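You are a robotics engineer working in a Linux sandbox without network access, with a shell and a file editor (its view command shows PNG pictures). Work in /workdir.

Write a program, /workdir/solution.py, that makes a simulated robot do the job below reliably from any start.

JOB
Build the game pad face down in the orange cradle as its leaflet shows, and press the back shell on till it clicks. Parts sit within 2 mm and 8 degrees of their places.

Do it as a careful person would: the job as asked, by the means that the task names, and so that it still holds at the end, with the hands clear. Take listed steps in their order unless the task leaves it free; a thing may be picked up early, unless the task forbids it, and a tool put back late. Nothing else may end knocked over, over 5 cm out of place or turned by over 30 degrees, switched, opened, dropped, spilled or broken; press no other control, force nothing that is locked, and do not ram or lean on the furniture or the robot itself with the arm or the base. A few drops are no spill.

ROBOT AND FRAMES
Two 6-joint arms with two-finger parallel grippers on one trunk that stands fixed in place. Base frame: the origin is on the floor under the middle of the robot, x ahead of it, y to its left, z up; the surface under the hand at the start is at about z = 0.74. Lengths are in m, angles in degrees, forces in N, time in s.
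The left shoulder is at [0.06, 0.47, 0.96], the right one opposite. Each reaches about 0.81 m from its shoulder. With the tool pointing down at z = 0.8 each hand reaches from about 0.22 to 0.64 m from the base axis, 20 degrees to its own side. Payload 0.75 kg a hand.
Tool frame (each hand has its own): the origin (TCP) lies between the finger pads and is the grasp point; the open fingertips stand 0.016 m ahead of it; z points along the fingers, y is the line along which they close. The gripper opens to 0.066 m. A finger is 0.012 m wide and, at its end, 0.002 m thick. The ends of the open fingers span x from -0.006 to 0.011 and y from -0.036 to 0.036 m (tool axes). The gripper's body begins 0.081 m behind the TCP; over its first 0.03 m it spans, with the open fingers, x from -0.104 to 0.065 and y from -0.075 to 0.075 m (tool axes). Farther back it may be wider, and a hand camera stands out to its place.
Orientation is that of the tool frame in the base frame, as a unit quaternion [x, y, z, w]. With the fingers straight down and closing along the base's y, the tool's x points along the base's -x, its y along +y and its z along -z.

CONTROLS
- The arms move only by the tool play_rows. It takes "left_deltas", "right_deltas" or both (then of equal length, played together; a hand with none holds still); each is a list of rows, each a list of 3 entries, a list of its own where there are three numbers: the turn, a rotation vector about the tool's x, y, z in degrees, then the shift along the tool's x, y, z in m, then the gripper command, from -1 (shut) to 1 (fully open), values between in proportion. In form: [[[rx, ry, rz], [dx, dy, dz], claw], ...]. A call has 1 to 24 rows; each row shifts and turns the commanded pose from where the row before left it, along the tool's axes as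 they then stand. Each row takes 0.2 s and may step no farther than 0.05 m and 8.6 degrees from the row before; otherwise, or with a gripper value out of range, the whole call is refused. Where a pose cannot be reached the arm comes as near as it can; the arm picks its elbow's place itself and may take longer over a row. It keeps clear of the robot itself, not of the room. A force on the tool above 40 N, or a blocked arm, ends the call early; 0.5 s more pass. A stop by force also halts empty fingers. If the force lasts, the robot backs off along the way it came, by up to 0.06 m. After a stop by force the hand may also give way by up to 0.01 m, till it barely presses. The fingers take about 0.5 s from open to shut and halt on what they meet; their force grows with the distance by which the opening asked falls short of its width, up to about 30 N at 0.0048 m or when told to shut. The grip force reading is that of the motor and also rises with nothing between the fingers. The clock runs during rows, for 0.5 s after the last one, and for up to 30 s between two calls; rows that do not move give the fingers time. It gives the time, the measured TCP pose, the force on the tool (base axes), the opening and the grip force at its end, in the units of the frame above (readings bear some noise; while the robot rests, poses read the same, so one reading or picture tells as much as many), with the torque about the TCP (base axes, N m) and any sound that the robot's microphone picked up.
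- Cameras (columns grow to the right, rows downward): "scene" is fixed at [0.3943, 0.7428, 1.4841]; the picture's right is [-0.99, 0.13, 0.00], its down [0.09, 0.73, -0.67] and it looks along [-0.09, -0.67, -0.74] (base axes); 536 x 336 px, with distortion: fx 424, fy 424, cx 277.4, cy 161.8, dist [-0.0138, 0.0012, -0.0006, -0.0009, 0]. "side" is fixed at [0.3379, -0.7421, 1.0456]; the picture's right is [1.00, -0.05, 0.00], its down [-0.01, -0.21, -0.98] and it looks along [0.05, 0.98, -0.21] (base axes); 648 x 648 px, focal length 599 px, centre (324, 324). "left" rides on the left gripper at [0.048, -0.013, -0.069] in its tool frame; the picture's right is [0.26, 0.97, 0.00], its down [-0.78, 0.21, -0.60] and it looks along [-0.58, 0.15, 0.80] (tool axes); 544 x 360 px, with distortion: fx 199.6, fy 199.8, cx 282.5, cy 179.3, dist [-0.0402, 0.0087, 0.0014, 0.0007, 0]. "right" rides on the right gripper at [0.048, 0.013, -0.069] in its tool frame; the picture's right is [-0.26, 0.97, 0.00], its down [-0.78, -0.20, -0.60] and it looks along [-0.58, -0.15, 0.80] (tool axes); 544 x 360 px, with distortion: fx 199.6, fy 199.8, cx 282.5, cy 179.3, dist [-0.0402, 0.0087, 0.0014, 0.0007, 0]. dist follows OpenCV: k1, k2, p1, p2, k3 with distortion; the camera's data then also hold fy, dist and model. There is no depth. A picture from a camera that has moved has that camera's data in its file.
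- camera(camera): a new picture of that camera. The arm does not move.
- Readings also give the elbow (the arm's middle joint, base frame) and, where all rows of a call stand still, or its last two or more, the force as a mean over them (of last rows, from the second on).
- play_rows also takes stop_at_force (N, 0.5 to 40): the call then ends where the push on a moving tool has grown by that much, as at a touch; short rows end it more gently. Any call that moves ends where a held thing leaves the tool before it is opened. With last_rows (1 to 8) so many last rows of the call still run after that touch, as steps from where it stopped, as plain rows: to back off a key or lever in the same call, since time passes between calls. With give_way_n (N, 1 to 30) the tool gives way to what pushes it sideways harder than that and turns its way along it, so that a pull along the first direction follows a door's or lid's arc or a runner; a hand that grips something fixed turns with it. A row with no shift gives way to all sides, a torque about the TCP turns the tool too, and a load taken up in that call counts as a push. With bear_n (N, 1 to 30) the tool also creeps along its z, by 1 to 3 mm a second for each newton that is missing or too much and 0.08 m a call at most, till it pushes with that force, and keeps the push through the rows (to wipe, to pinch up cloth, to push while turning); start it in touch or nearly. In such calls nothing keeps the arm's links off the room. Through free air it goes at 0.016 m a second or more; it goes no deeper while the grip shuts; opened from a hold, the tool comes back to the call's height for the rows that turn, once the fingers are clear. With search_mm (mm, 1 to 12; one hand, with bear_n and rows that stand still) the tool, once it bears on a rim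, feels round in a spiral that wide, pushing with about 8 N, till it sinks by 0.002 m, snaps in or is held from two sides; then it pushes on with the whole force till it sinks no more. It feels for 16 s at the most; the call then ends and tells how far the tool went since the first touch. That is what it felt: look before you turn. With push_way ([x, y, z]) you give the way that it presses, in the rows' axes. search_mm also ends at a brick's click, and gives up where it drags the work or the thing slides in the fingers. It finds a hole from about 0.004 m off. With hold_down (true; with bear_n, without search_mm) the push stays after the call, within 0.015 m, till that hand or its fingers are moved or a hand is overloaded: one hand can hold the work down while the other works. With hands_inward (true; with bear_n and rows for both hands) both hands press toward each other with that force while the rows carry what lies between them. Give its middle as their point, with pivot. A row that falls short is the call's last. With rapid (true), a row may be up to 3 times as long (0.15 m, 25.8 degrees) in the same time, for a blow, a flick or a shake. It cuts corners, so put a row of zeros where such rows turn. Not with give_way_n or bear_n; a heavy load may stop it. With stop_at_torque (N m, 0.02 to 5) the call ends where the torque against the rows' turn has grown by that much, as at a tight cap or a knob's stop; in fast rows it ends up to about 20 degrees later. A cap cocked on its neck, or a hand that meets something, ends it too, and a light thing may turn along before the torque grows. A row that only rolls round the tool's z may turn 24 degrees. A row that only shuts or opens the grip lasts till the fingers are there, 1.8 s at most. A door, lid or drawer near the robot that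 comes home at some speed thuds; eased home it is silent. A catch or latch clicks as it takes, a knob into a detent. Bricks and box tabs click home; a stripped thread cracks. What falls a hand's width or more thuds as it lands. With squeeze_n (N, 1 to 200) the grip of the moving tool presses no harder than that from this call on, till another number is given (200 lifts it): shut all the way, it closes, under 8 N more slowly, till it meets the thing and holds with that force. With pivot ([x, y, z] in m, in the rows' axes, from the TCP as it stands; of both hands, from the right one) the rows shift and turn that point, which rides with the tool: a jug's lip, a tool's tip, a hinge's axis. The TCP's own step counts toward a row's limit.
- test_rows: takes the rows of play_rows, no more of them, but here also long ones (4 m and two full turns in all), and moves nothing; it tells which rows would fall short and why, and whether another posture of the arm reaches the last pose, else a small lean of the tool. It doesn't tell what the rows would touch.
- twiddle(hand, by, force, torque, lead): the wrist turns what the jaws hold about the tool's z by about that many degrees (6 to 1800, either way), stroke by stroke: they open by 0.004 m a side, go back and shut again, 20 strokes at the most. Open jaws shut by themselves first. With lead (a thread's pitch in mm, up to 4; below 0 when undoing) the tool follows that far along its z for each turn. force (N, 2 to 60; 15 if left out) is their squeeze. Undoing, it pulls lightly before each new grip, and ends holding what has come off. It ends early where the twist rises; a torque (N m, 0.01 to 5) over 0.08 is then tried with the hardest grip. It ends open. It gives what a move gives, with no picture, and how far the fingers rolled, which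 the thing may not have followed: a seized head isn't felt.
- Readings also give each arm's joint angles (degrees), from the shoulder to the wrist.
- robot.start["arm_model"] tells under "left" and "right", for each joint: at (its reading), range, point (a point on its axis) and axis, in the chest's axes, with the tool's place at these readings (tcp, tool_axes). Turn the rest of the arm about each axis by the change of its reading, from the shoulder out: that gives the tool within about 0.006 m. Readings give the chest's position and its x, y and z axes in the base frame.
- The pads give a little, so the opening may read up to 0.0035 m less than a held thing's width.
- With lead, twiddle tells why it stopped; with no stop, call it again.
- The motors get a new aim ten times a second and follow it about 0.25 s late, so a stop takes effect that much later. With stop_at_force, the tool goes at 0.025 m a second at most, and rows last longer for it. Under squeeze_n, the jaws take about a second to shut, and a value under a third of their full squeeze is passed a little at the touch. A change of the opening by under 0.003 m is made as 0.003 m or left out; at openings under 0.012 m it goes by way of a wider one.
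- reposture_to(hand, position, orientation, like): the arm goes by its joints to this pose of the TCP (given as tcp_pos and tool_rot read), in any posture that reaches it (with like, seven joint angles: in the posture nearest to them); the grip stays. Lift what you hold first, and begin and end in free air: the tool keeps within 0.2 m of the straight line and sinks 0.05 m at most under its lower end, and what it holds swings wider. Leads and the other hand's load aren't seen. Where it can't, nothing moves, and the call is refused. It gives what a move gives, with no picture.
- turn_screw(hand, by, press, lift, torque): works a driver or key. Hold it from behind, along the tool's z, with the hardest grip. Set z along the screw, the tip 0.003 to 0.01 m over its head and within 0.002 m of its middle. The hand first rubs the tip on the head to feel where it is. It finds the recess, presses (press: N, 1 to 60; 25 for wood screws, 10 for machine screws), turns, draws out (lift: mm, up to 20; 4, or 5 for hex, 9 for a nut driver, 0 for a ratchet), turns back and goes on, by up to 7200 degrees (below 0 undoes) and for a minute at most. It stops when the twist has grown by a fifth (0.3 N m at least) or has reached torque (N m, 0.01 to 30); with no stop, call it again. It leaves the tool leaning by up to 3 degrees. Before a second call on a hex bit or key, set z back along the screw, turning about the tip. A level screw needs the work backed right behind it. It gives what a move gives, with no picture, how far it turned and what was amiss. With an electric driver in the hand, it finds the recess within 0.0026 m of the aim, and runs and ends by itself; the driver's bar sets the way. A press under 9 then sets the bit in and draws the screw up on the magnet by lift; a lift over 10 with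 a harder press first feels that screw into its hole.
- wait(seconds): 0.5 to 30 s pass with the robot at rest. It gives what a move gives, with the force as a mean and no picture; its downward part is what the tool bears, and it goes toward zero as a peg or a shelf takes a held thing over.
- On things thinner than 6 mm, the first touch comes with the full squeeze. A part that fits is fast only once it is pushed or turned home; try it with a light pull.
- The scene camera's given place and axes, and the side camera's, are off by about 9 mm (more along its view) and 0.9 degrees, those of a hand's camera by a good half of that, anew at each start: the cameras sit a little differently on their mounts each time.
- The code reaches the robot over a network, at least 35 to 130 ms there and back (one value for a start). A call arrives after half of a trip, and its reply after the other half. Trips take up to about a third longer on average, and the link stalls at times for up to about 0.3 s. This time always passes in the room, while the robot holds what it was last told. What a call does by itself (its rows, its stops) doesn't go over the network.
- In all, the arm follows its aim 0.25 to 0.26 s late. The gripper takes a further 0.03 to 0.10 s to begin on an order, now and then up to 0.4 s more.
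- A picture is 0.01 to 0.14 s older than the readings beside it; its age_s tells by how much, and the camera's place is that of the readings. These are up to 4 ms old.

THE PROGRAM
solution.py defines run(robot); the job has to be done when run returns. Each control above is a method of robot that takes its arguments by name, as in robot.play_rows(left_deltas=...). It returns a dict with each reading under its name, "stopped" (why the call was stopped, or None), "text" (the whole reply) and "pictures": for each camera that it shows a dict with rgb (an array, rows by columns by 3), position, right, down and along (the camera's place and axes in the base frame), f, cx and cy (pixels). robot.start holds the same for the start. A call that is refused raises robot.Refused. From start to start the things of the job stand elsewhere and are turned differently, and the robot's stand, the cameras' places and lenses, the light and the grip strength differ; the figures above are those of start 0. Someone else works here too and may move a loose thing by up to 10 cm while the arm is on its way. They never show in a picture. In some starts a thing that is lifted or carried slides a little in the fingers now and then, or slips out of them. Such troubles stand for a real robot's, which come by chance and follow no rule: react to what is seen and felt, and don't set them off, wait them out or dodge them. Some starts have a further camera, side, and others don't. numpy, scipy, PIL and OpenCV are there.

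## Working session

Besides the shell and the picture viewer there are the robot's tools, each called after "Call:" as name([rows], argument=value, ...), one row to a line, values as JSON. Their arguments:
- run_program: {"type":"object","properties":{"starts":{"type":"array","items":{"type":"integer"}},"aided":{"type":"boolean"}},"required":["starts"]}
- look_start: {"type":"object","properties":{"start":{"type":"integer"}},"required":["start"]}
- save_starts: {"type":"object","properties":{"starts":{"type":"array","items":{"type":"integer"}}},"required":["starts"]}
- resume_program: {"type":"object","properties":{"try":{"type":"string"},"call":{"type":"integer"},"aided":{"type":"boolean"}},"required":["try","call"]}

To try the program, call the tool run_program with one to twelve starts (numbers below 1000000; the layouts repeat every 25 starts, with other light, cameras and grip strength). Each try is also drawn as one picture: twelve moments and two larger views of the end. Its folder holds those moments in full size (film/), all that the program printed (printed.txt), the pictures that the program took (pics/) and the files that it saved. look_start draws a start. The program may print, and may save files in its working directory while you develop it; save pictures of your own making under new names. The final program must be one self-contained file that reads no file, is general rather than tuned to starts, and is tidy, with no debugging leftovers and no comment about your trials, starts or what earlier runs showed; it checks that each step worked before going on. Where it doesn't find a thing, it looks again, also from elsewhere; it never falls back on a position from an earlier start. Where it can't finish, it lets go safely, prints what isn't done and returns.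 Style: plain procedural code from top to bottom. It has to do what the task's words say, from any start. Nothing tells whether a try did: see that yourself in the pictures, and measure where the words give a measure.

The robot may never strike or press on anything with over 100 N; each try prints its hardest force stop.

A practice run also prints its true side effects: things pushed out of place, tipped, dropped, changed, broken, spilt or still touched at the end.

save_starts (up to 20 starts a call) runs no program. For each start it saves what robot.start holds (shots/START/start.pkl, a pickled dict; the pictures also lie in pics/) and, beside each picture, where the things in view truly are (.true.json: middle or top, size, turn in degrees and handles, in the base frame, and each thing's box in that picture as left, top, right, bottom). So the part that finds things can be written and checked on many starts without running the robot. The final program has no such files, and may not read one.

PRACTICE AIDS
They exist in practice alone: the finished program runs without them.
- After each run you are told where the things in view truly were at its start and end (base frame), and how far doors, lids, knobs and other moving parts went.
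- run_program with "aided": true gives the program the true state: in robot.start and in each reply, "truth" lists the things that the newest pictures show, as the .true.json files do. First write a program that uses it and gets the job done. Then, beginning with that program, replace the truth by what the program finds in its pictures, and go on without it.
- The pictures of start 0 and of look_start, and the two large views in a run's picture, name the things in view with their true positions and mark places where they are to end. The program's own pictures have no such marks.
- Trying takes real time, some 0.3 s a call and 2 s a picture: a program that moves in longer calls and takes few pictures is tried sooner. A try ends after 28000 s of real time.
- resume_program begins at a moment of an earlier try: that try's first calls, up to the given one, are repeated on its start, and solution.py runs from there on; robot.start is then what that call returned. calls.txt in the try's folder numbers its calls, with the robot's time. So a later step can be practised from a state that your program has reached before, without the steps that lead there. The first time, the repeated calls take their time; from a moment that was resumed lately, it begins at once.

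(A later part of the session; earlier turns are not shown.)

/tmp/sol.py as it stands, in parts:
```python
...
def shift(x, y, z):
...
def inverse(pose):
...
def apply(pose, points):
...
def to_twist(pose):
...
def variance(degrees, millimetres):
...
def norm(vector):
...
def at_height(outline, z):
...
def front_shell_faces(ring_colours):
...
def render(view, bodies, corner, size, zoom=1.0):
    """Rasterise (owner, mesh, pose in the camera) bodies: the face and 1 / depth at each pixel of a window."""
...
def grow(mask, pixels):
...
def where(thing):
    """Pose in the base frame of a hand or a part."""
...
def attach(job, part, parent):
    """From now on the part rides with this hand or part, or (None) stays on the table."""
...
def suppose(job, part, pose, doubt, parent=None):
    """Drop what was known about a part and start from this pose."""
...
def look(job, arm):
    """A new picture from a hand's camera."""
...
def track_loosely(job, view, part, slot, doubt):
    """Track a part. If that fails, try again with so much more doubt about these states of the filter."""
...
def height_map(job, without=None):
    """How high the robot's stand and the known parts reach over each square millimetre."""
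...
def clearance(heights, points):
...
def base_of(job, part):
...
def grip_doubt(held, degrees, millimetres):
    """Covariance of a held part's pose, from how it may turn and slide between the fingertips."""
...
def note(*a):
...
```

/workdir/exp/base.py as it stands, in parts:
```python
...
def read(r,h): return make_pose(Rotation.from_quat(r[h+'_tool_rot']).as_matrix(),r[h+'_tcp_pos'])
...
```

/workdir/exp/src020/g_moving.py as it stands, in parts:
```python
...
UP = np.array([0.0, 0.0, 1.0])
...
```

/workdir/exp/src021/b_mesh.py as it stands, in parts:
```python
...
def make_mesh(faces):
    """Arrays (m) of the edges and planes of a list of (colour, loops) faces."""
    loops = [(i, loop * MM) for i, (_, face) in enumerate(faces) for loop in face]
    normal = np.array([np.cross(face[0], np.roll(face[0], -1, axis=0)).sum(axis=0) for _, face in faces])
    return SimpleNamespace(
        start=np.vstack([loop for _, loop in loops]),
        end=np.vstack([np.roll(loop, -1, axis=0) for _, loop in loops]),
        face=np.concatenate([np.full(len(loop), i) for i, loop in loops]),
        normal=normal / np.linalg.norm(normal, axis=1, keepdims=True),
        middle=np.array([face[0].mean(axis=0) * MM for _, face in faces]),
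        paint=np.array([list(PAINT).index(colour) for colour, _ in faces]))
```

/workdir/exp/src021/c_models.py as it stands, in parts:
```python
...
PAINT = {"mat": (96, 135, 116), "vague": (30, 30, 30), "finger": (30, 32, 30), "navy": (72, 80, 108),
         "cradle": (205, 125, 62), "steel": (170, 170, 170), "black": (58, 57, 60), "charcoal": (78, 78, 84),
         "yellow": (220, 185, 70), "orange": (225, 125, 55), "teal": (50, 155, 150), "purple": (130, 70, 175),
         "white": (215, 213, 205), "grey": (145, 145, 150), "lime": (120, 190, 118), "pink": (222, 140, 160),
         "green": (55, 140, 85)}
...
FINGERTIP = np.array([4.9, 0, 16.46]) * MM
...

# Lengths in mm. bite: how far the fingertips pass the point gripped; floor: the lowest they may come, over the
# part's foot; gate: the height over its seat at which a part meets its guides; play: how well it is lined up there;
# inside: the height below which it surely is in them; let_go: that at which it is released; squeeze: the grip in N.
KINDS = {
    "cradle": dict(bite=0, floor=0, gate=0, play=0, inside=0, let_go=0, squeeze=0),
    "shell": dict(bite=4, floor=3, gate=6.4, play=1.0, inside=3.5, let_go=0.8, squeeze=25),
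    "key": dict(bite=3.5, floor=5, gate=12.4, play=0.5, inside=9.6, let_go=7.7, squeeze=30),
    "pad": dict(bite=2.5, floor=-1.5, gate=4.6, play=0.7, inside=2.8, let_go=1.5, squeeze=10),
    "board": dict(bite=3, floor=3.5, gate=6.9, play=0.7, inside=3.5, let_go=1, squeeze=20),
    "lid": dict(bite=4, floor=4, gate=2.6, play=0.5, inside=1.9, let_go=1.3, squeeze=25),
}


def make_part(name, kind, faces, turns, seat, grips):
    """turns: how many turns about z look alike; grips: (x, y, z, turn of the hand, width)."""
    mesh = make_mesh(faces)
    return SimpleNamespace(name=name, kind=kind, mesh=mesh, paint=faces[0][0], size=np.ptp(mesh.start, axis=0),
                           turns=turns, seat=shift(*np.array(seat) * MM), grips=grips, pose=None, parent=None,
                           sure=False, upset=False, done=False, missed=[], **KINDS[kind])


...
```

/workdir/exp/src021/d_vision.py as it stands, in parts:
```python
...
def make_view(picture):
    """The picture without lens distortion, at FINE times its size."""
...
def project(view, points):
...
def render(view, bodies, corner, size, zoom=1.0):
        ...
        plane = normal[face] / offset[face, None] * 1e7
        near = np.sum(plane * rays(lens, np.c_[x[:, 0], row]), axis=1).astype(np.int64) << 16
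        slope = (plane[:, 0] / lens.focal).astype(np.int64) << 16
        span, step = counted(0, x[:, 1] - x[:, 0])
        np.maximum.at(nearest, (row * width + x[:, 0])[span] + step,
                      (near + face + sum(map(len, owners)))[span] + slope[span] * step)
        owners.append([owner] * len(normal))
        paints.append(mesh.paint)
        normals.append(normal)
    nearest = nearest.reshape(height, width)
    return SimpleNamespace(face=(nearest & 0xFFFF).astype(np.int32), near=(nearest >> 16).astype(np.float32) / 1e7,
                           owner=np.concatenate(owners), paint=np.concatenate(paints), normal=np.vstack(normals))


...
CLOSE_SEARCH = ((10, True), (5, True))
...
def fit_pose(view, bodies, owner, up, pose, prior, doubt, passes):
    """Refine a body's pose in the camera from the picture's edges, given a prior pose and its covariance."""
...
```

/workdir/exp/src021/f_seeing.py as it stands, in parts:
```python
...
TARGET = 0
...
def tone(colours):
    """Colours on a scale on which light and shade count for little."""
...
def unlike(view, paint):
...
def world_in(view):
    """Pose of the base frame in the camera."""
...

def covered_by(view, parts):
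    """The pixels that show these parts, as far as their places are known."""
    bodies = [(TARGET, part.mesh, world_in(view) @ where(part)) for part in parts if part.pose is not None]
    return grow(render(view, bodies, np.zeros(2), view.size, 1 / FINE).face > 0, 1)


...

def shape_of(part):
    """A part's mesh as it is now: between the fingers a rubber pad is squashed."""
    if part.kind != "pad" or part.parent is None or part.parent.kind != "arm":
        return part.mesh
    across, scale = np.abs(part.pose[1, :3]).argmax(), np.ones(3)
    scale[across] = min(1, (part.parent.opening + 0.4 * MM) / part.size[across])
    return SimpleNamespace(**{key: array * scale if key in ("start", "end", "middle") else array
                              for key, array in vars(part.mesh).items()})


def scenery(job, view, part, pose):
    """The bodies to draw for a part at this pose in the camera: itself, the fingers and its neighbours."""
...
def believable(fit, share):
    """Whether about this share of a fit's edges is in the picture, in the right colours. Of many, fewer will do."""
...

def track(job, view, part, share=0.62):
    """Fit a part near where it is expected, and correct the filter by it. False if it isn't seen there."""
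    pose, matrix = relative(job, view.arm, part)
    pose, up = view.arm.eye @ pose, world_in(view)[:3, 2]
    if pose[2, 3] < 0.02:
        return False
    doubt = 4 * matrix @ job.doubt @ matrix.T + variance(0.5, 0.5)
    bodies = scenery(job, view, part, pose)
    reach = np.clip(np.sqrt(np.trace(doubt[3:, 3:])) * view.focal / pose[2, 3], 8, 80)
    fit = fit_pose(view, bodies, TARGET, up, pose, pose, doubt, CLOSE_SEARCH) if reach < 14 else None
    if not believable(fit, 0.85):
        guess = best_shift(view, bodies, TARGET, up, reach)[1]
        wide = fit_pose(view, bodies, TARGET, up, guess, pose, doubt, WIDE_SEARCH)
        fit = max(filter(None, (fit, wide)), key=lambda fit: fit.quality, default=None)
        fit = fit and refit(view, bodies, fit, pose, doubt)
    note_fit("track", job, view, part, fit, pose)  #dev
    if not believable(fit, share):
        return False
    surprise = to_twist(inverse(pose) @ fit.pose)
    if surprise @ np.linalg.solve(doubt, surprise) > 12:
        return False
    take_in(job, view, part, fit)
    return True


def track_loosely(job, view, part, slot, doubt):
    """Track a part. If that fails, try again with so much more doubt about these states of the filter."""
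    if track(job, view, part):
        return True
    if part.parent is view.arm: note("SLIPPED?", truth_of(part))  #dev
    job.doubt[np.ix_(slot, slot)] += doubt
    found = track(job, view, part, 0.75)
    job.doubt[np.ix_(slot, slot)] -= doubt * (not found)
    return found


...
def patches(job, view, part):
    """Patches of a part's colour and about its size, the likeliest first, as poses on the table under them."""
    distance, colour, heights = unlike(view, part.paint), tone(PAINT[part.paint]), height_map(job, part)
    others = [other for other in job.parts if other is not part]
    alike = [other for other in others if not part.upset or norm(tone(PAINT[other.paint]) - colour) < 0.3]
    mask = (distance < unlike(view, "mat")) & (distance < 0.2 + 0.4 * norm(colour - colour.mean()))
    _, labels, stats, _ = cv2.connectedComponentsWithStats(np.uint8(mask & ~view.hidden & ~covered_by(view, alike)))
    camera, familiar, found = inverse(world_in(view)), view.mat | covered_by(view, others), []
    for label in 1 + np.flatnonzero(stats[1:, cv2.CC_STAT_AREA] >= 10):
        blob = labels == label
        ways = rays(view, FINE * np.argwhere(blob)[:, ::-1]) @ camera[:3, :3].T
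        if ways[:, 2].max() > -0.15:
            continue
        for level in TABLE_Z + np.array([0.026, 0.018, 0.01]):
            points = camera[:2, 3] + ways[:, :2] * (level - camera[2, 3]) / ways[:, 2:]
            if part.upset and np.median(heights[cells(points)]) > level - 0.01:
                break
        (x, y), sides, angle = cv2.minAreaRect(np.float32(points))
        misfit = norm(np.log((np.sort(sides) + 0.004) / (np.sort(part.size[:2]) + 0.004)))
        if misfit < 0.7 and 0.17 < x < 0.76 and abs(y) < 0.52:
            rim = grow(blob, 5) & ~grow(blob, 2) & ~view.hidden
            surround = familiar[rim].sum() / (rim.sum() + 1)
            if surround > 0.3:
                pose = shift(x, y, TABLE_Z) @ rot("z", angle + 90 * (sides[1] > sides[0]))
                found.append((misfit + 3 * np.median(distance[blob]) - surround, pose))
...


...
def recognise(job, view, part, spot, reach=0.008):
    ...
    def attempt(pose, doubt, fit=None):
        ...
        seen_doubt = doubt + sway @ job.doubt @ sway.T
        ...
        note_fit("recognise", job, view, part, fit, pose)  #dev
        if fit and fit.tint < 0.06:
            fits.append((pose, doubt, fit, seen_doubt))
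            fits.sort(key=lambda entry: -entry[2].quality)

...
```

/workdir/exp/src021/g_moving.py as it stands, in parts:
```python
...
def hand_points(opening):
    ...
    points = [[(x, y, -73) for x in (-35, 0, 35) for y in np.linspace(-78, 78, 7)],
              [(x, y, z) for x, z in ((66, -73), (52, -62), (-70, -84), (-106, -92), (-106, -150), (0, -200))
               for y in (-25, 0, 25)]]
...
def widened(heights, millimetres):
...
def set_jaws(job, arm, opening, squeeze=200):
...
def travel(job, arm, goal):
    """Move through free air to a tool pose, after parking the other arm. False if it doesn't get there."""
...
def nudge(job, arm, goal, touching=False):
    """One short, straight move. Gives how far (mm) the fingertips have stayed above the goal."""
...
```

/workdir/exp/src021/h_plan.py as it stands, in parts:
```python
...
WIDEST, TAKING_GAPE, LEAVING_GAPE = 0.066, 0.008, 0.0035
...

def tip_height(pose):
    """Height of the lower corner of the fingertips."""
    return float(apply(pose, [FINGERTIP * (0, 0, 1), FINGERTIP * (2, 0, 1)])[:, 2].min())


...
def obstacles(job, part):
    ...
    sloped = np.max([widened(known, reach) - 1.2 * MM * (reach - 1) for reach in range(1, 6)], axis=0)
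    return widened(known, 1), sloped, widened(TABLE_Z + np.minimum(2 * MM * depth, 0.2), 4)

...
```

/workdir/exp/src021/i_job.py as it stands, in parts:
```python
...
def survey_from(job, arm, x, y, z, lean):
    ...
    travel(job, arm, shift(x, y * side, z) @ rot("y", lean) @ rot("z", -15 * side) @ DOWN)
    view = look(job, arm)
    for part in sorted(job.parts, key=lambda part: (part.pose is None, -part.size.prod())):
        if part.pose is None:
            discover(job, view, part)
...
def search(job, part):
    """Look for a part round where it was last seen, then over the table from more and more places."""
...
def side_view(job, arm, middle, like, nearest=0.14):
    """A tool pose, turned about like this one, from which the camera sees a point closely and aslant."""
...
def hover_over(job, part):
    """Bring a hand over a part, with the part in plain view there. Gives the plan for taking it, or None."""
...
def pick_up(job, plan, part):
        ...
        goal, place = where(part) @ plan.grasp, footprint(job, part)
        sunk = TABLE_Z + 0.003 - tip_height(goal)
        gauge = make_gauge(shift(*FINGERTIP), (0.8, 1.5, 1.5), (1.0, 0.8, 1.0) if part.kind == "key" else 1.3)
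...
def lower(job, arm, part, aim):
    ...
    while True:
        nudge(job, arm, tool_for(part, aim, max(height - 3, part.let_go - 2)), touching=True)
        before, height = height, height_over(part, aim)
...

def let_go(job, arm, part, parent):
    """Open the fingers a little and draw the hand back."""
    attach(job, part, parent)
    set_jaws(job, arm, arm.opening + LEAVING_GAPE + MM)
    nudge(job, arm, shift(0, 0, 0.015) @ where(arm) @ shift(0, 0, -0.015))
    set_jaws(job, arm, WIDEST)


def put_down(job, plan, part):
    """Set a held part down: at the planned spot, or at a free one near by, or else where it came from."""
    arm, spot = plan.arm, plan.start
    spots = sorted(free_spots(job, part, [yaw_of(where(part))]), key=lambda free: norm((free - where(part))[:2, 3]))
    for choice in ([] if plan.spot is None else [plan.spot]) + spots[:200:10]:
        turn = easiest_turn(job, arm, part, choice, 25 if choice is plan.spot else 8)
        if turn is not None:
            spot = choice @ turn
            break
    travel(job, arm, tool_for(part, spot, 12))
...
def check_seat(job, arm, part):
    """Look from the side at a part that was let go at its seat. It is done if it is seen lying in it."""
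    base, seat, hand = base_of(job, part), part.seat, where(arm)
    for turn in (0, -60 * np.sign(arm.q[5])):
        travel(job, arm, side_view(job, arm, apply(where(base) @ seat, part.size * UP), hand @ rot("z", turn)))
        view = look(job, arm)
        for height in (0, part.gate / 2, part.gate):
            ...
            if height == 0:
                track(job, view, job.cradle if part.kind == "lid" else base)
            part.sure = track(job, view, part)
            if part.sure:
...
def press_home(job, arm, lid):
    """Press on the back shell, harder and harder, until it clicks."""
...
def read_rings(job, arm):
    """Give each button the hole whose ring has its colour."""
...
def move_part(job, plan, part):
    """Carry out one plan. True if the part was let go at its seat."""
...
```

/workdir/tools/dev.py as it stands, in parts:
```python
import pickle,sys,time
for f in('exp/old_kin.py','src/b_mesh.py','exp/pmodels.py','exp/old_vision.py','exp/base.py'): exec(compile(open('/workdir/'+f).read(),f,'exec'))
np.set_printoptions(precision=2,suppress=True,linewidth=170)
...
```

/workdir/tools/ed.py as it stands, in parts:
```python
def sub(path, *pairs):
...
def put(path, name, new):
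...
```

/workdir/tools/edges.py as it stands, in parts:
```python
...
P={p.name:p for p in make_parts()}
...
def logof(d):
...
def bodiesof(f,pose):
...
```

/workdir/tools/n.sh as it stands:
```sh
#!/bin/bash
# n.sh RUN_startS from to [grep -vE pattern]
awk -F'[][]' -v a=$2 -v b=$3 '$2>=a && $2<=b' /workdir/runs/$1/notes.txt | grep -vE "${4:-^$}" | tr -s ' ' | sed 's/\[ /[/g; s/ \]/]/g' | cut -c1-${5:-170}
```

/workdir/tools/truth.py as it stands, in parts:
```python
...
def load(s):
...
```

View /tmp/a.png

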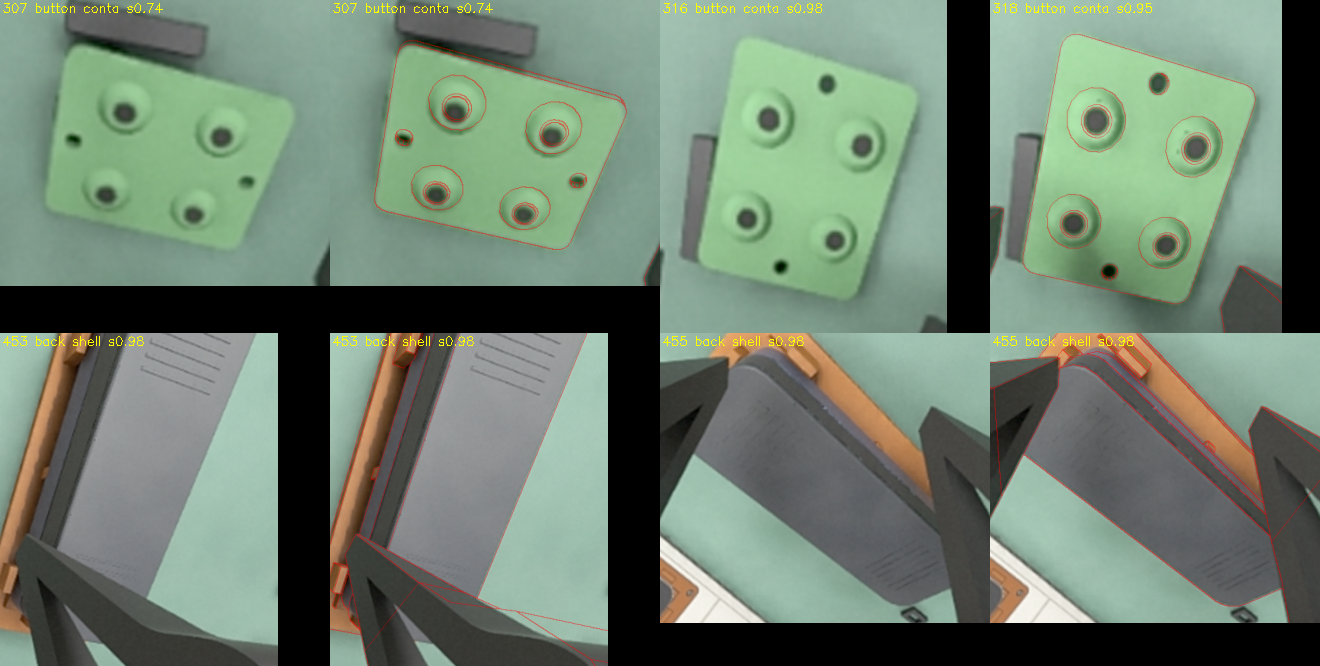

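```bash
cd /workdir && tools/n.sh 021_start100 148 160 "nudge" 150 | head -60; grep -h -B2 -A1 "SLIPPED" runs/021_*/notes.txt | grep -v "nudge\|front shell\|^--" | tr -s ' ' | cut -c1-110
```

```text
[148] track front shell s0.91 q0.54 n973 t0.02 d0.17 [-0.1 -0.2 0.33 -0.52 0.74 0.25]
[148] track orange button s1.00 q0.72 n83 t0.02 d0.15 [-0.29 -0.6 -0.94 -0.35 1.23 2.13]
[148] RESULT orange button True [0.11 -0.03 -0.2 0.01 -0.03 0.29] TRUE [473, 90, 755] y159 t0
[148] ===== teal button t 236.30
[148] plan teal button left (0, 0, 13.4, 0, 15) lean 10 tilt 0 cost 0.30 spot None q [-32. 55. 59. -9. 60. -127.]
[150] recognise teal button s0.13 q0.07 n12 t0.04 d0.17 [0. 0. 1.68 -2.76 0.18 0.01]
[150] MOVED teal button TRUE [541, 87, 748] y-107 t0
[150] recognise teal button s0.69 q0.47 n41 t0.01 d0.22 [-1.47 -14.57 -10.87 3.4 -3.7 -5.79]
[150] recognise teal button s0.33 q0.17 n50 t0.03 d0.22 [0.39 -4.23 -14.87 0.33 -7.56 9.68]
[150] recognise teal button s0.50 q0.29 n58 t0.04 d0.22 [4.01 6.33 13.24 -0.34 -0.81 -3.94]
[150] recognise teal button s0.58 q0.37 n37 t0.02 d0.23 [-1.91 -0.01 7.11 -0.15 -6.2 -15.83]
[150] recognise teal button s0.43 q0.22 n53 t0.02 d0.23 [-11.43 7.43 8.78 -15.99 -10.73 2.09]
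[150] recognise teal button s0.23 q0.08 n29 t0.05 d0.22 [11.55 -10.42 -4.6 7.87 -3.35 5.42]
[150] recognise teal button s0.33 q0.13 n59 t0.02 d0.22 [5.54 -22.49 -2.86 -1.19 -7.41 9.72]
[150] recognise teal button s0.53 q0.26 n40 t0.01 d0.23 [-13.1 2.55 5.18 7.45 -6.69 -8.96]
[150] recognise teal button s0.88 q0.62 n21 t0.04 d0.21 [-6.37 19.96 29.48 -6.13 -3.74 0.92]
[150] plan teal button left (0, 0, 13.4, 0, 15) lean 27 tilt 76 cost 3.37 spot None q [-26. 52. 76. -63. 55. 97.]
[153] recognise teal button s0.29 q0.11 n54 t0.04 d0.15 [-4.68 10.96 -14.66 -4.15 -2.97 1.39]
[153] recognise teal button s0.21 q0.05 n41 t0.04 d0.14 [-4.29 14.75 18.39 -1.6 -0.39 0.78]
[153] recognise teal button s0.14 q0.03 n33 t0.04 d0.13 [-2.75 28.79 27.48 -3.44 1.4 -0.39]
[153] recognise teal button s0.21 q0.07 n23 t0.04 d0.15 [-11.22 -2.53 -9.56 1.83 -0.62 -1.17]
[153] recognise teal button s0.29 q0.11 n59 t0.04 d0.15 [8.77 27.56 -17.63 -3.82 0.36 4.01]
[153] recognise teal button s0.30 q0.07 n35 t0.06 d0.15 [-16.37 -9.75 -1.66 8.37 -10.79 -0.44]
[153] recognise teal button s0.17 q0.03 n36 t0.04 d0.13 [3.62 -10.08 2.6 -0.63 2.1 -0.76]
[153] recognise teal button s0.22 q0.09 n48 t0.06 d0.14 [6.93 -15.12 0.01 0.56 3.13 1.33]
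[153] MOVED teal button TRUE [473, 90, 755] y159 t0
[153] recognise teal button s0.43 q0.24 n33 t0.04 d0.14 [-3.39 -0.16 1.28 0.07 2.56 2.18]
[153] recognise teal button s0.38 q0.18 n42 t0.00 d0.15 [-9.05 26.33 -5.29 -8.05 -6.93 -3.97]
[153] recognise teal button s0.48 q0.29 n29 t0.00 d0.16 [-19.09 -14.52 -2.84 3.52 -12.17 -7.12]
[153] recognise teal button s0.11 q0.03 n11 t0.01 d0.14 [-1.64 -8.35 0.47 2.14 -1.99 0.08]
[153] recognise teal button s0.25 q0.11 n36 t0.00 d0.15 [-23.34 -3.02 -6.69 -10.72 -12.89 2.24]
[153] recognise teal button s0.16 q0.05 n28 t0.01 d0.14 [0.95 35.45 -2.18 -0.31 -3.24 -2.35]
[153] recognise teal button s0.97 q0.71 n29 t0.05 d0.16 [-6.4 40.07 29.29 -10.56 -14.9 -10.65]
[153] recognise teal button s0.17 q0.08 n25 t0.01 d0.14 [-4.3 -21.59 -7.67 3.39 -3.6 1.24]
[153] recognise teal button s0.97 q0.71 n29 t0.05 d0.16 [-6.4 40.07 29.29 -10.56 -14.9 -10.65]
[153] plan teal button left (0, 0, 13.4, 0, 15) lean 46 tilt 72 cost 33.15 spot (array([0.47, 0.18]), 0) q [-48. 43. 86. 24. 27. -14.]
[155] recognise teal button s0.29 q0.24 n13 t0.02 d0.13 [1.89 -5.46 6.23 -0.4 -2. 1.25]
[155] recognise teal button s0.53 q0.26 n43 t0.01 d0.14 [-15.94 11.17 20.27 -2.44 -7.04 -1.7]
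[155] recognise teal button s0.69 q0.36 n31 t0.00 d0.14 [-11.81 -30.51 -0.73 7.12 -7.64 -2.37]
[155] recognise teal button s0.35 q0.15 n15 t0.00 d0.13 [-2.72 -5.66 -2.21 0.08 -0.42 -1.29]
[155] recognise teal button s0.37 q0.16 n34 t0.01 d0.15 [-28.53 -13.7 -18.94 10.37 -17.7 6.07]
[155] recognise teal button s0.28 q0.12 n36 t0.00 d0.15 [-11.04 -4.9 -12.29 7.31 -9.52 0.05]
[155] recognise teal button s0.37 q0.16 n28 t0.01 d0.13 [-12.66 8.43 -3.91 -2.42 -4.04 -1.82]
[155] recognise teal button s0.40 q0.16 n64 t0.01 d0.14 [9.21 -14.15 8.13 -2.01 -5.73 -5.21]
[155] recognise teal button s0.69 q0.36 n31 t0.00 d0.14 [-11.81 -30.51 -0.73 7.12 -7.64 -2.37]
[155] MOVED teal button TRUE [473, 90, 755] y159 t0
[155] recognise teal button none
[155] recognise teal button s0.60 q0.34 n37 t0.00 d0.15 [-15.85 5.27 17.49 -2.48 -8.89 -5.2]
[155] recognise teal button s0.34 q0.19 n20 t0.06 d0.14 [8.87 -10.14 -30.68 -4.99 1.87 -8.04]
[155] recognise teal button s0.43 q0.28 n20 t0.00 d0.15 [-11.14 -11.27 -22.08 1.85 -11.01 -7.74]
[155] recognise teal button s0.59 q0.29 n41 t0.00 d0.15 [-12.02 23.34 31.73 -5.52 -8.03 -3.63]
[155] recognise teal button s0.12 q0.08 n8 t0.00 d0.13 [-5.36 0.49 0.31 0.97 -1.87 0.01]
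[155] recognise teal button s0.32 q0.19 n8 t0.00 d0.13 [1.1 -4.18 -1.7 1.07 -0.22 0.85]
[155] recognise teal button s0.15 q0.07 n13 t0.00 d0.14 [8.07 -13.32 10.81 -1.41 -2.5 0.77]
[155] recognise teal button s0.60 q0.34 n37 t0.00 d0.15 [-15.85 5.27 17.49 -2.48 -8.89 -5.2]
[155] recognise teal button s1.00 q0.69 n54 t0.01 d0.20 [-0.07 0.12 -4.65 -0.22 0.09 0.03]
[155] recognise teal button s0.48 q0.25 n29 t0.03 d0.20 [0.04 -18.9 -3.34 1.4 0.35 -1.79]
[155] recognise teal button s0.43 q0.23 n24 t0.03 d0.20 [0.01 3.68 0.65 -0.27 0.19 -1.8]
[155] recognise teal button s0.46 q0.20 n29 t0.03 d0.20 [0.04 1.46 0.26 -1.63 0.08 -0.36]
[155] recognise teal button s0.54 q0.29 n45 t0.03 d0.19 [0. 0.03 -6.28 1.74 0.36 0.18]
[85] track second menu key s0.91 q0.57 n51 t0.01 d0.11 [ 5.29 1.82 -0.96 -0.77 -0.74 -4.66]
[85] SLIPPED? TRUE [454, 24, 791] y-90 t2
[85] track second menu key s0.27 q0.08 n15 t0.01 d0.11 [-2.35 -0.15 -0.72 0.07 0.18 -0.7 ]
[109] track direction key s0.54 q0.41 n93 t0.01 d0.10 [-0.92 0.14 0.7 -0.05 -0.19 0.13]
[109] SLIPPED? TRUE [463, -10, 790] y-90 t1
[109] track direction key s0.48 q0.33 n82 t0.02 d0.10 [ 0.88 -2.25 -10.65 -1.48 -2.26 1.72]
[111] track direction key s0.46 q0.25 n80 t0.01 d0.10 [ 2.83 -1.72 -1.32 -0.61 -0.52 0.24]
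[111] SLIPPED? TRUE [462, -8, 773] y-90 t1
[111] track direction key s0.46 q0.27 n81 t0.01 d0.10 [ 2.03 -1.47 -1.71 -1.23 -1.3 0.92]
[79] track first menu key s0.59 q0.15 n30 t0.01 d0.11 [-3.82 -0.63 -0.88 0.12 -1.29 -0.57]
[79] SLIPPED? TRUE [503, 45, 776] y-90 t2
[79] track first menu key s0.92 q0.44 n54 t0.01 d0.10 [ 7.72 3.47 -0.26 -1.45 1.99 2.29]
[253] track purple button s0.38 q0.08 n14 t0.01 d0.11 [-0.05 -0.87 0.03 0.14 -0.12 0.47]
[253] SLIPPED? TRUE [503, 71, 774] y-11 t0
[253] track purple button s0.15 q0.03 n8 t0.01 d0.11 [ 0.11 0.08 -0.14 -0.01 -0.01 -0.1 ]
[119] track second menu key s0.43 q0.18 n23 t0.00 d0.11 [ 0.64 -0.94 -1.03 0.14 0.19 0.03]
[119] SLIPPED? TRUE [500, -77, 785] y91 t1
[119] track second menu key s0.47 q0.21 n21 t0.00 d0.10 [-2.12 -0.11 -0.19 0.06 0.7 3.4 ]
[121] track second menu key s0.37 q0.10 n19 t0.00 d0.11 [ 1.8 0.32 -0.02 -0.11 0.21 0.14]
[121] SLIPPED? TRUE [503, -74, 775] y91 t2
[121] track second menu key s0.89 q0.23 n40 t0.00 d0.10 [-0.81 0.02 1.28 -0.01 3.04 10.62]
[112] track direction key s0.57 q0.45 n97 t0.02 d0.11 [-0.7 0.21 -0.2 -0.55 0.06 0.53]
[112] SLIPPED? TRUE [462, -10, 788] y90 t1
[112] track direction key s0.74 q0.33 n129 t0.02 d0.11 [-3.7 -2.34 -1.05 0.06 -0.31 -0.03]
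[97] track second menu key s0.97 q0.48 n56 t0.00 d0.11 [ 1.64 1.7 -0.09 -0.83 -1.75 -4.25]
[97] SLIPPED? TRUE [503, -125, 790] y90 t2
[97] track second menu key s0.56 q0.27 n29 t0.01 d0.10 [-12.99 0.18 0.63 -0.02 0.13 -0.49]
[99] track second menu key s0.98 q0.68 n57 t0.00 d0.11 [ 1.64 0.9 -0.86 -0.61 -2.08 -4.82]
[99] SLIPPED? TRUE [503, -124, 775] y90 t1
[99] track second menu key s0.59 q0.50 n32 t0.01 d0.11 [ 2.17 0.5 -0.85 0.15 1.79 -5.77]
[197] track white button s0.88 q0.70 n51 t0.01 d0.10 [ 1.47 4.04 -0.46 -1.55 0.21 4.52]
[197] SLIPPED? TRUE [286, -93, 761] y-13 t1
[197] track white button s0.90 q0.72 n53 t0.01 d0.10 [ 1.42 4.06 -0.76 -1.64 0.16 4.82]
[130] track direction key s0.55 q0.44 n100 t0.01 d0.10 [-0.34 -0.31 0.5 -0.17 0.42 0.49]
[130] SLIPPED? TRUE [465, -111, 788] y-90 t0
[130] track direction key s0.61 q0.35 n115 t0.01 d0.10 [-1.54 -3.06 0.81 0.02 0.24 0.29]
[104] track second menu key s0.97 q0.64 n65 t0.00 d0.10 [ 1.58 -0.25 0.52 0.28 -2.17 -4.32]
[104] SLIPPED? TRUE [271, 1, 757] y90 t1
[104] track second menu key s0.97 q0.69 n63 t0.00 d0.10 [ 1.84 0.82 0.15 0.33 -2.55 -5.09]
[151] track orange button s0.93 q0.52 n39 t0.02 d0.10 [-10.97 4.06 -1.12 -0.2 0.78 7.3 ]
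[151] SLIPPED? TRUE [474, 41, 791] y43 t0
[151] track orange button s0.78 q0.40 n58 t0.02 d0.09 [ 8.29 -9.52 -3.6 4.38 8.86 17.94]
```

```bash
cd /workdir && export OMP_NUM_THREADS=1 OPENBLAS_NUM_THREADS=1 && cat tools/edges.py; python tools/edges.py /tmp/a.png 4 320 021_start103:253:purple_button 021_start104:119:second_menu_key 021_start100:109:direction_key 021_start103:79:first_menu_key 021_start143:151:orange_button 020_start113:185:white_button 020_start116:215:white_button 021_start117:130:direction_key
```

```text
# edges.py RUN out cols width call:name ... : shows good (green) / bad (red) edge points of the best logged fit
exec(open('/workdir/tools/off.py').read())
P={p.name:p for p in make_parts()}
_L={}
def logof(d):
    if d not in _L: _L.clear();_L[d]=pickle.load(open(f'/workdir/runs/{d}/log.pkl','rb'))
    return _L[d]
def viewof(L,f):
    pic=dict(next(iter(L['calls'][f['call']-1][2]['pictures'].values())));pic['rgb']=cv2.imdecode(pic['rgb'],1);v=make_view(pic);v.image*=f['gains'];return v
def bodiesof(f,pose):
    return [(0,P[f['name']].mesh,pose),(FINGERS,finger_mesh(f['opening']),f['eye'])]+[(1,P[n].mesh,f['world']@T) for n,T in f['others'].items() if n!=f['name']]
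if __name__=='__main__':
    out,cols,w=sys.argv[1],int(sys.argv[2]),int(sys.argv[3]);ims=[];lab=[]
    for it in sys.argv[4:]:
        d,c,name=it.split(':');L=logof(d);name=name.replace('_',' ')
        f=max([f for f in L['fits'] if f['call']==int(c) and name in f['name']],key=lambda f:f['fit']['quality'])
        v=viewof(L,f);B=bodiesof(f,f['fit']['pose'])
        e=match_edges(v,B,0,f['world'][:3,2],5,True);o,ft=edge_offsets(e,np.zeros(len(e.fit)),.7);good=(ft>.55)&(abs(o)<1.5)
        cc,s=window_for(v,B,0,16);z=3
        im=cv2.resize((255*(np.clip(cut_out(v,cc,s),0,255)/255)**.7).astype('u1')[:,:,::-1],None,fx=z,fy=z,interpolation=cv2.INTER_CUBIC)
        for p,g,t in zip(e.pixels,good,ft): cv2.circle(im,tuple(((p-cc+.5)*z).astype(int).tolist()),2,(255,255,0) if g else (0,0,255) if t<.55 else (0,200,255),-1)
        ims.append(im);lab.append(f"{it} {good.mean():.2f}")
    sheet(ims,out,cols,w,lab)
```

View /tmp/a.png

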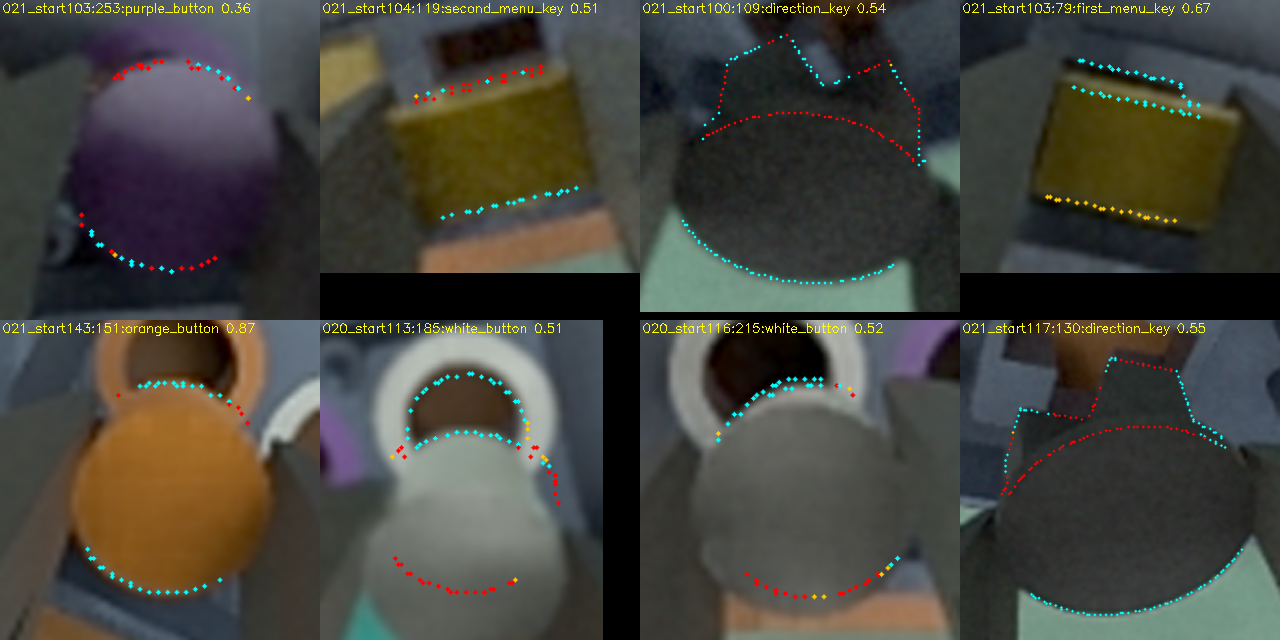

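```bash
cd /workdir && export OMP_NUM_THREADS=1 OPENBLAS_NUM_THREADS=1 && cat > /tmp/e.py <<'E'
exec(open('/workdir/tools/ed.py').read())
sub('src/b_mesh.py','''for colour, _ in faces]))''','''for colour, _ in faces]), light=1.0)''')
sub('src/d_vision.py','normals.append(normal)','normals.append(normal * mesh.light)')
E
python /tmp/e.py; cat > exp/heldset.py <<'E'
import sys
__name__='x';exec(open('/workdir/tools/edges.py').read())
S=[]
for d in sorted(glob.glob('/workdir/runs/02[01]_start*')):
    d=d.split('/')[-1];L=logof(d);seen=set()
    for f in L['fits']:
        if f['held']==f['name'] and P[f['name']].kind=='key' and f['call'] not in seen:
            seen.add(f['call']);S.append((d,f,L['calls'][f['call']-1][2]['pictures']))
pickle.dump(S,open('/workdir/exp/heldset.pkl','wb'));print(len(S))
E
python exp/heldset.py; cat > exp/heldtest.py <<'E'
import sys
__name__='x';exec(open('/workdir/tools/edges.py').read())
S=pickle.load(open('/workdir/exp/heldset.pkl','rb'))
P['front shell'].mesh=make_mesh(front_shell_faces(BUTTON_COLOURS))
for light in map(float,sys.argv[1:]):
    R=[]
    for d,f,pics in S:
        pic=dict(next(iter(pics.values())));pic['rgb']=cv2.imdecode(pic['rgb'],1);v=make_view(pic);v.image*=f['gains']
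        part=P[f['name']];pose=f['prior'];B=bodiesof(f,pose)
        B[0]=(0,SimpleNamespace(**{**vars(part.mesh),'light':light}),pose)
        held=inverse(f['eye'])@pose;doubt=4*grip_doubt(held,(1.5,1.5,1.2),(.5,.2,.5))+variance(.5,.5)
        fit=fit_pose(v,B,0,f['world'][:3,2],pose,pose,doubt,CLOSE_SEARCH)
        if fit is None: R.append((d,f['call'],f['name'],0,0,0,0,0,0));continue
        s=to_twist(inverse(pose)@fit.pose)
        foot=project(v,fit.pose[:3,3]);top=project(v,apply(fit.pose,part.size*UP))
        R.append((d,f['call'],f['name'],fit.share,fit.quality,s@np.linalg.solve(doubt,s),foot[1]*pose[2,3]/v.focal*1e3,(norm(fit.pose[:3,3])-norm(pose[:3,3]))*1e3,fit.count))
    pickle.dump(R,open(f'/tmp/held{light}.pkl','wb'))
    print('light',light)
    for k in('menu key','direction','orange','teal','white','purple'):
        A=np.array([r[3:] for r in R if k in r[2]])
        print(f"{k:10s} n{len(A)} share<.62 {np.mean(A[:,0]<.62):.2f} <.85 {np.mean(A[:,0]<.85):.2f} q {A[:,1].mean():.2f} gate>12 {np.mean(A[:,2]>12):.2f} depth {np.percentile(A[:,4],[2,50,98]).round(1)} count {np.percentile(A[:,5],[2,50])}")
E
(python exp/heldtest.py 1 -0.4 > /tmp/a.txt 2>&1 & python exp/heldtest.py 0 > /tmp/b.txt 2>&1; wait); cat /tmp/a.txt /tmp/b.txt
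```

```text
615
light 1.0
menu key   n168 share<.62 0.04 <.85 0.18 q 0.56 gate>12 0.02 depth [-2.2  0.3  3.4] count [18.34 42.  ]
direction  n77 share<.62 0.16 <.85 0.66 q 0.55 gate>12 0.00 depth [-1.8 -0.5  0.4] count [ 85.56 133.  ]
orange     n159 share<.62 0.00 <.85 0.18 q 0.65 gate>12 0.01 depth [-2.7 -1.2  0.6] count [39.16 64.  ]
teal       n68 share<.62 0.01 <.85 0.32 q 0.61 gate>12 0.00 depth [-2.8 -1.6  0.6] count [21. 42.]
white      n68 share<.62 0.04 <.85 0.38 q 0.66 gate>12 0.06 depth [-3.7 -1.9  0.6] count [26.34 45.5 ]
purple     n75 share<.62 0.05 <.85 0.37 q 0.61 gate>12 0.00 depth [-2.2 -0.7  1.1] count [22.92 58.  ]
light -0.4
menu key   n168 share<.62 0.01 <.85 0.23 q 0.55 gate>12 0.02 depth [-1.6  0.7  3.4] count [20.  42.5]
direction  n77 share<.62 0.13 <.85 0.66 q 0.54 gate>12 0.00 depth [-1.8 -0.6  0.4] count [ 87.6 131. ]
orange     n159 share<.62 0.00 <.85 0.21 q 0.63 gate>12 0.01 depth [-2.6 -1.3  0.7] count [39.32 65.  ]
teal       n68 share<.62 0.01 <.85 0.37 q 0.57 gate>12 0.01 depth [-2.7 -1.5  0.5] count [24.34 43.  ]
white      n68 share<.62 0.03 <.85 0.47 q 0.61 gate>12 0.01 depth [-3.  -1.5  0.7] count [27.34 45.5 ]
purple     n75 share<.62 0.04 <.85 0.48 q 0.56 gate>12 0.01 depth [-2.3 -0.8  1.7] count [21.44 56.  ]
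light 0.0
menu key   n168 share<.62 0.02 <.85 0.21 q 0.57 gate>12 0.00 depth [-1.6  0.2  1.9] count [17.34 34.  ]
direction  n77 share<.62 0.03 <.85 0.53 q 0.63 gate>12 0.00 depth [-1.8 -0.5  0.5] count [ 75.16 101.  ]
orange     n159 share<.62 0.00 <.85 0.23 q 0.64 gate>12 0.01 depth [-2.7 -1.4  0.6] count [36. 47.]
teal       n68 share<.62 0.00 <.85 0.28 q 0.62 gate>12 0.00 depth [-2.6 -1.4  0.2] count [24. 39.]
white      n68 share<.62 0.01 <.85 0.22 q 0.68 gate>12 0.01 depth [-3.3 -1.6 -0.1] count [27.34 39.  ]
purple     n75 share<.62 0.04 <.85 0.17 q 0.65 gate>12 0.00 depth [-2.4 -0.8  0.5] count [21.48 44.  ]
```

```bash
cd /workdir && cat tools/ed.py; cat > /tmp/e.py <<'E'
exec(open('/workdir/tools/ed.py').read())
put('src/f_seeing.py','shape_of','''def shape_of(part):
    """A part's mesh as it is now: between the fingers a key is in the shade, and a rubber pad is squashed."""
    mesh, held = SimpleNamespace(**vars(part.mesh)), part.parent is not None and part.parent.kind == "arm"
    if held and part.kind == "key":
        mesh.light = 0.0
    if held and part.kind == "pad":
        across, scale = np.abs(part.pose[1, :3]).argmax(), np.ones(3)
        scale[across] = min(1, (part.parent.opening + 0.4 * MM) / part.size[across])
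        mesh.start, mesh.end, mesh.middle = mesh.start * scale, mesh.end * scale, mesh.middle * scale
    return mesh
''')
put('src/f_seeing.py','covered_by','''def covered_by(view, parts, paints=PAINT):
    """The pixels that show these paints on these parts, as far as their places are known."""
    bodies = [(TARGET, part.mesh, world_in(view) @ where(part)) for part in parts if part.pose is not None]
    drawing = render(view, bodies, np.zeros(2), view.size, 1 / FINE)
    wanted = np.array([paint in paints for paint in PAINT])[drawing.paint] & (drawing.owner == TARGET)
    return grow(wanted[drawing.face], 1)
''')
sub('src/f_seeing.py','''    alike = [other for other in others if not part.upset or norm(tone(PAINT[other.paint]) - colour) < 0.3]
    mask = (distance < unlike(view, "mat")) & (distance < 0.2 + 0.4 * norm(colour - colour.mean()))
    _, labels, stats, _ = cv2.connectedComponentsWithStats(np.uint8(mask & ~view.hidden & ~covered_by(view, alike)))
''','''    alike = [paint for paint in PAINT if not part.upset or norm(tone(PAINT[paint]) - colour) < 0.3]
    mask = (distance < unlike(view, "mat")) & (distance < 0.2 + 0.4 * norm(colour - colour.mean())) & ~view.hidden
    _, labels, stats, _ = cv2.connectedComponentsWithStats(np.uint8(mask & ~covered_by(view, others, alike)))
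''',
'''def track(job, view, part, share=0.62):''','''def track(job, view, part, share=0.62, quality=0.0):''',
'''    if not believable(fit, share):
        return False
    surprise''','''    if not believable(fit, share) or fit.quality < quality:
        return False
    surprise''',
'''found = track(job, view, part, 0.75)''','''found = track(job, view, part, 0.75, 0.42)''',
'''        if fit and fit.tint < 0.06:
''','''        if fit and fit.tint < 0.06 and fit.count > part.upset * min(part.size[0] * view.focal / depth, 60):
''')
sub('src/h_plan.py','''def tip_height(pose):
    """Height of the lower corner of the fingertips."""
    return float(apply(pose, [FINGERTIP * (0, 0, 1), FINGERTIP * (2, 0, 1)])[:, 2].min())
''','''def tip_height(pose, opening=0.0):
    """Height of the lowest corner of the fingertips."""
    return float(apply(pose, at_height(box(2 * FINGERTIP[0], opening, FINGERTIP[0]), FINGERTIP[2]))[:, 2].min())
''',
'''    return widened(known, 1), sloped,''','''    return widened(known - 2 * MM * (known < TABLE_Z + MM), 1), sloped,''')
sub('src/g_moving.py','(-106, -92), (-106, -150)','(-110, -88), (-110, -150)')
sub('src/i_job.py','''sunk = TABLE_Z + 0.003 - tip_height(goal)''','''sunk = TABLE_Z + 0.003 - tip_height(goal, arm.opening)''',
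'''max(height - 3, part.let_go - 2)''','''max(height - 3, part.lowest)''',
'''        travel(job, arm, side_view(job, arm, apply(where(base) @ seat, part.size * UP), hand @ rot("z", turn)))
''','''        top = apply(where(base) @ seat, part.size * UP)
        travel(job, arm, side_view(job, arm, top, hand @ rot("z", turn), 0.2 if part.kind == "lid" else 0.14))
''')
put('src/i_job.py','let_go','''def let_go(job, arm, part, parent):
    """Open the fingers a little and draw the hand back. What stays caught on them is set back and freed."""
    attach(job, part, parent)
    low, opening = where(arm), arm.opening + LEAVING_GAPE + 0.5 * MM
    for _ in range(3):
        set_jaws(job, arm, opening)
        if job.reply[arm.hand + "_gripper_force"] > 3.5:
            note("STILL SQUEEZING")  #dev
            set_jaws(job, arm, opening + 0.003)
        nudge(job, arm, shift(0, 0, 0.015) @ where(arm) @ shift(0, 0, -0.015))
        set_jaws(job, arm, WIDEST)
        if arm.opening > 0.05:
            return
        note("WEDGED", arm.opening)  #dev
        opening = arm.opening - 0.004
        nudge(job, arm, shift(0, 0, 0.003) @ low, touching=True)
''')
s=open('src/c_models.py').read()
a=s.index('# Lengths in mm. bite');b=s.index('def make_part(')
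s=s[:a]+'''# Lengths in mm. bite: how far the fingertips pass the point gripped; floor: the lowest they may come, over the
# part's foot; play: how well it is lined up over its guides. Heights over the seat: it meets the guides at gate,
# surely is in them below inside, is released at let_go and is never aimed under lowest. squeeze: the grip in N.
KINDS = {
    "cradle": {},
    "shell": dict(bite=4, floor=3, play=1.0, gate=6.4, inside=3.5, let_go=0.8, lowest=-1.2, squeeze=25),
    "key": dict(bite=3.5, floor=5, play=0.5, gate=12.4, inside=9.6, let_go=7.7, lowest=6.8, squeeze=30),
    "pad": dict(bite=2.5, floor=-1.5, play=0.7, gate=4.6, inside=2.8, let_go=1.5, lowest=-0.5, squeeze=10),
    "board": dict(bite=3, floor=3.5, play=0.7, gate=6.9, inside=3.5, let_go=1, lowest=-1, squeeze=20),
    "lid": dict(bite=4, floor=4, play=0.5, gate=2.6, inside=1.9, let_go=1.3, lowest=-0.7, squeeze=25),
}


'''+s[b:]
open('src/c_models.py','w').write(s)
E
python /tmp/e.py; python - <<'E'
import re,glob,collections
# how often is the base not tracked in check_seat / close views
import numpy as np
Q=collections.defaultdict(list)
for f in glob.glob('/workdir/runs/021_*/notes.txt'):
    if '102' in f: continue
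    stage=''
    for l in open(f):
        m=re.match(r'\[(\d+)\] ===== (.*) t ',l)
        if m: stage=m[2].split()[-1] if 'shell' not in m[2] else m[2]
        m=re.match(r'\[(\d+)\] +track (front shell|cradle) s([\d.]+) q([\d.]+) n(\d+) t[\d.]+ d([\d.]+)',l)
        if m and float(m[6])<.2: Q[stage,m[2]].append([float(m[3]),float(m[4]),int(m[5])])
for k,v in Q.items(): print(k,len(v),np.percentile(v,[0,3,10,50],axis=0).T.round(2).tolist())
E
```

```text
def sub(path, *pairs):
    path='/workdir/'+path;s=open(path).read()
    for a,b in zip(pairs[::2],pairs[1::2]):
        assert a in s, (path,a)
        s=s.replace(a,b)
    open(path,'w').write(s)
def put(path, name, new):
    "replace the top-level function of that name"
    import re
    path='/workdir/'+path;s=open(path).read();a=s.index('\ndef '+name+'(')+1;m=re.compile(r'\n\n\n(?=\S)').search(s,a);b=m.end() if m else len(s)
    open(path,'w').write(s[:a]+(new.strip('\n')+'\n\n\n' if new else '')+s[b:])
('front shell', 'front shell') 75 [[0.79, 0.81, 0.85, 0.92], [0.4, 0.42, 0.51, 0.65], [947.0, 976.88, 1019.0, 1098.0]]
('front shell', 'cradle') 41 [[0.33, 0.41, 0.81, 0.91], [0.19, 0.21, 0.22, 0.48], [5.0, 21.4, 125.0, 265.0]]
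('key', 'front shell') 118 [[0.66, 0.8, 0.87, 0.93], [0.31, 0.45, 0.51, 0.66], [29.0, 443.19, 874.9, 1042.0]]
('button', 'front shell') 147 [[0.76, 0.83, 0.87, 0.93], [0.36, 0.41, 0.52, 0.66], [58.0, 319.52, 850.4, 964.0]]
('pad', 'front shell') 108 [[0.65, 0.72, 0.79, 0.89], [0.3, 0.38, 0.44, 0.6], [154.0, 331.01, 635.8, 823.0]]
('board', 'front shell') 33 [[0.72, 0.77, 0.8, 0.93], [0.32, 0.38, 0.42, 0.63], [10.0, 34.0, 216.2, 736.0]]
('back shell', 'front shell') 19 [[0.72, 0.78, 0.84, 0.97], [0.42, 0.44, 0.48, 0.75], [118.0, 150.4, 181.2, 213.0]]
('back shell', 'cradle') 14 [[0.78, 0.81, 0.85, 0.9], [0.29, 0.32, 0.38, 0.57], [134.0, 242.03, 416.4, 520.0]]
```

```bash
cd /workdir && cat > /tmp/e.py <<'E'
exec(open('/workdir/tools/ed.py').read())
sub('src/i_job.py','''    view = look(job, arm)
    track_loosely(job, view, base_of(job, part), arm.slot[-6:], variance(0.7, 2.5))
''','''    view, base = look(job, arm), base_of(job, part)
    base.sure = track_loosely(job, view, base, arm.slot[-6:], variance(0.7, 2.5))
''',
'''                track(job, view, job.cradle if part.kind == "lid" else base)
''','''                base.sure = track(job, view, job.cradle if part.kind == "lid" else base)
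''',
'''    base, seat, hand = base_of(job, part), part.seat, where(arm)
    for turn''','''    base, seat, hand, part.done = base_of(job, part), part.seat, where(arm), False
    for turn''')
put('src/i_job.py','install','''def restore_shell(job, arm, latest):
    """The front shell was not seen in its place. If it has left it, put it back and see what is still in it."""
    if check_seat(job, arm, job.shell):
        return True
    riders = [part for part in job.parts if part.parent is job.shell or part is latest and part.pose is None]
    for part in riders:
        suppose(job, part, None, 0)
    if not install(job, job.shell):
        return False
    for part in riders:
        suppose(job, part, part.seat, variance(1, 0.5), job.shell)
    for part in riders[::-1]:
        if clearance(height_map(job, part), apply(where(part), [part.size * UP])) > -MM:
            check_seat(job, min(job.arms, key=lambda arm: arm.parked), part)
    return True


def install(job, part):
    """Bring one part to its seat, trying again after whatever goes wrong. False if the job can't go on."""
    job.failed.clear()
    for _ in range(14):
        if not search(job, part):
            return False
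        plan = hover_over(job, part)
        if plan and move_part(job, plan, part) and check_seat(job, plan.arm, part):
            if part is job.shell:
                read_rings(job, plan.arm)
            if part.kind != "lid" or press_home(job, plan.arm, part):
                return True
            part.done = False
        elif plan and plan.spot is None and part.kind in ("key", "pad") and not job.shell.sure:
            return restore_shell(job, plan.arm, part)
    return False
''')
E
echo
```

```text
(no output)
```

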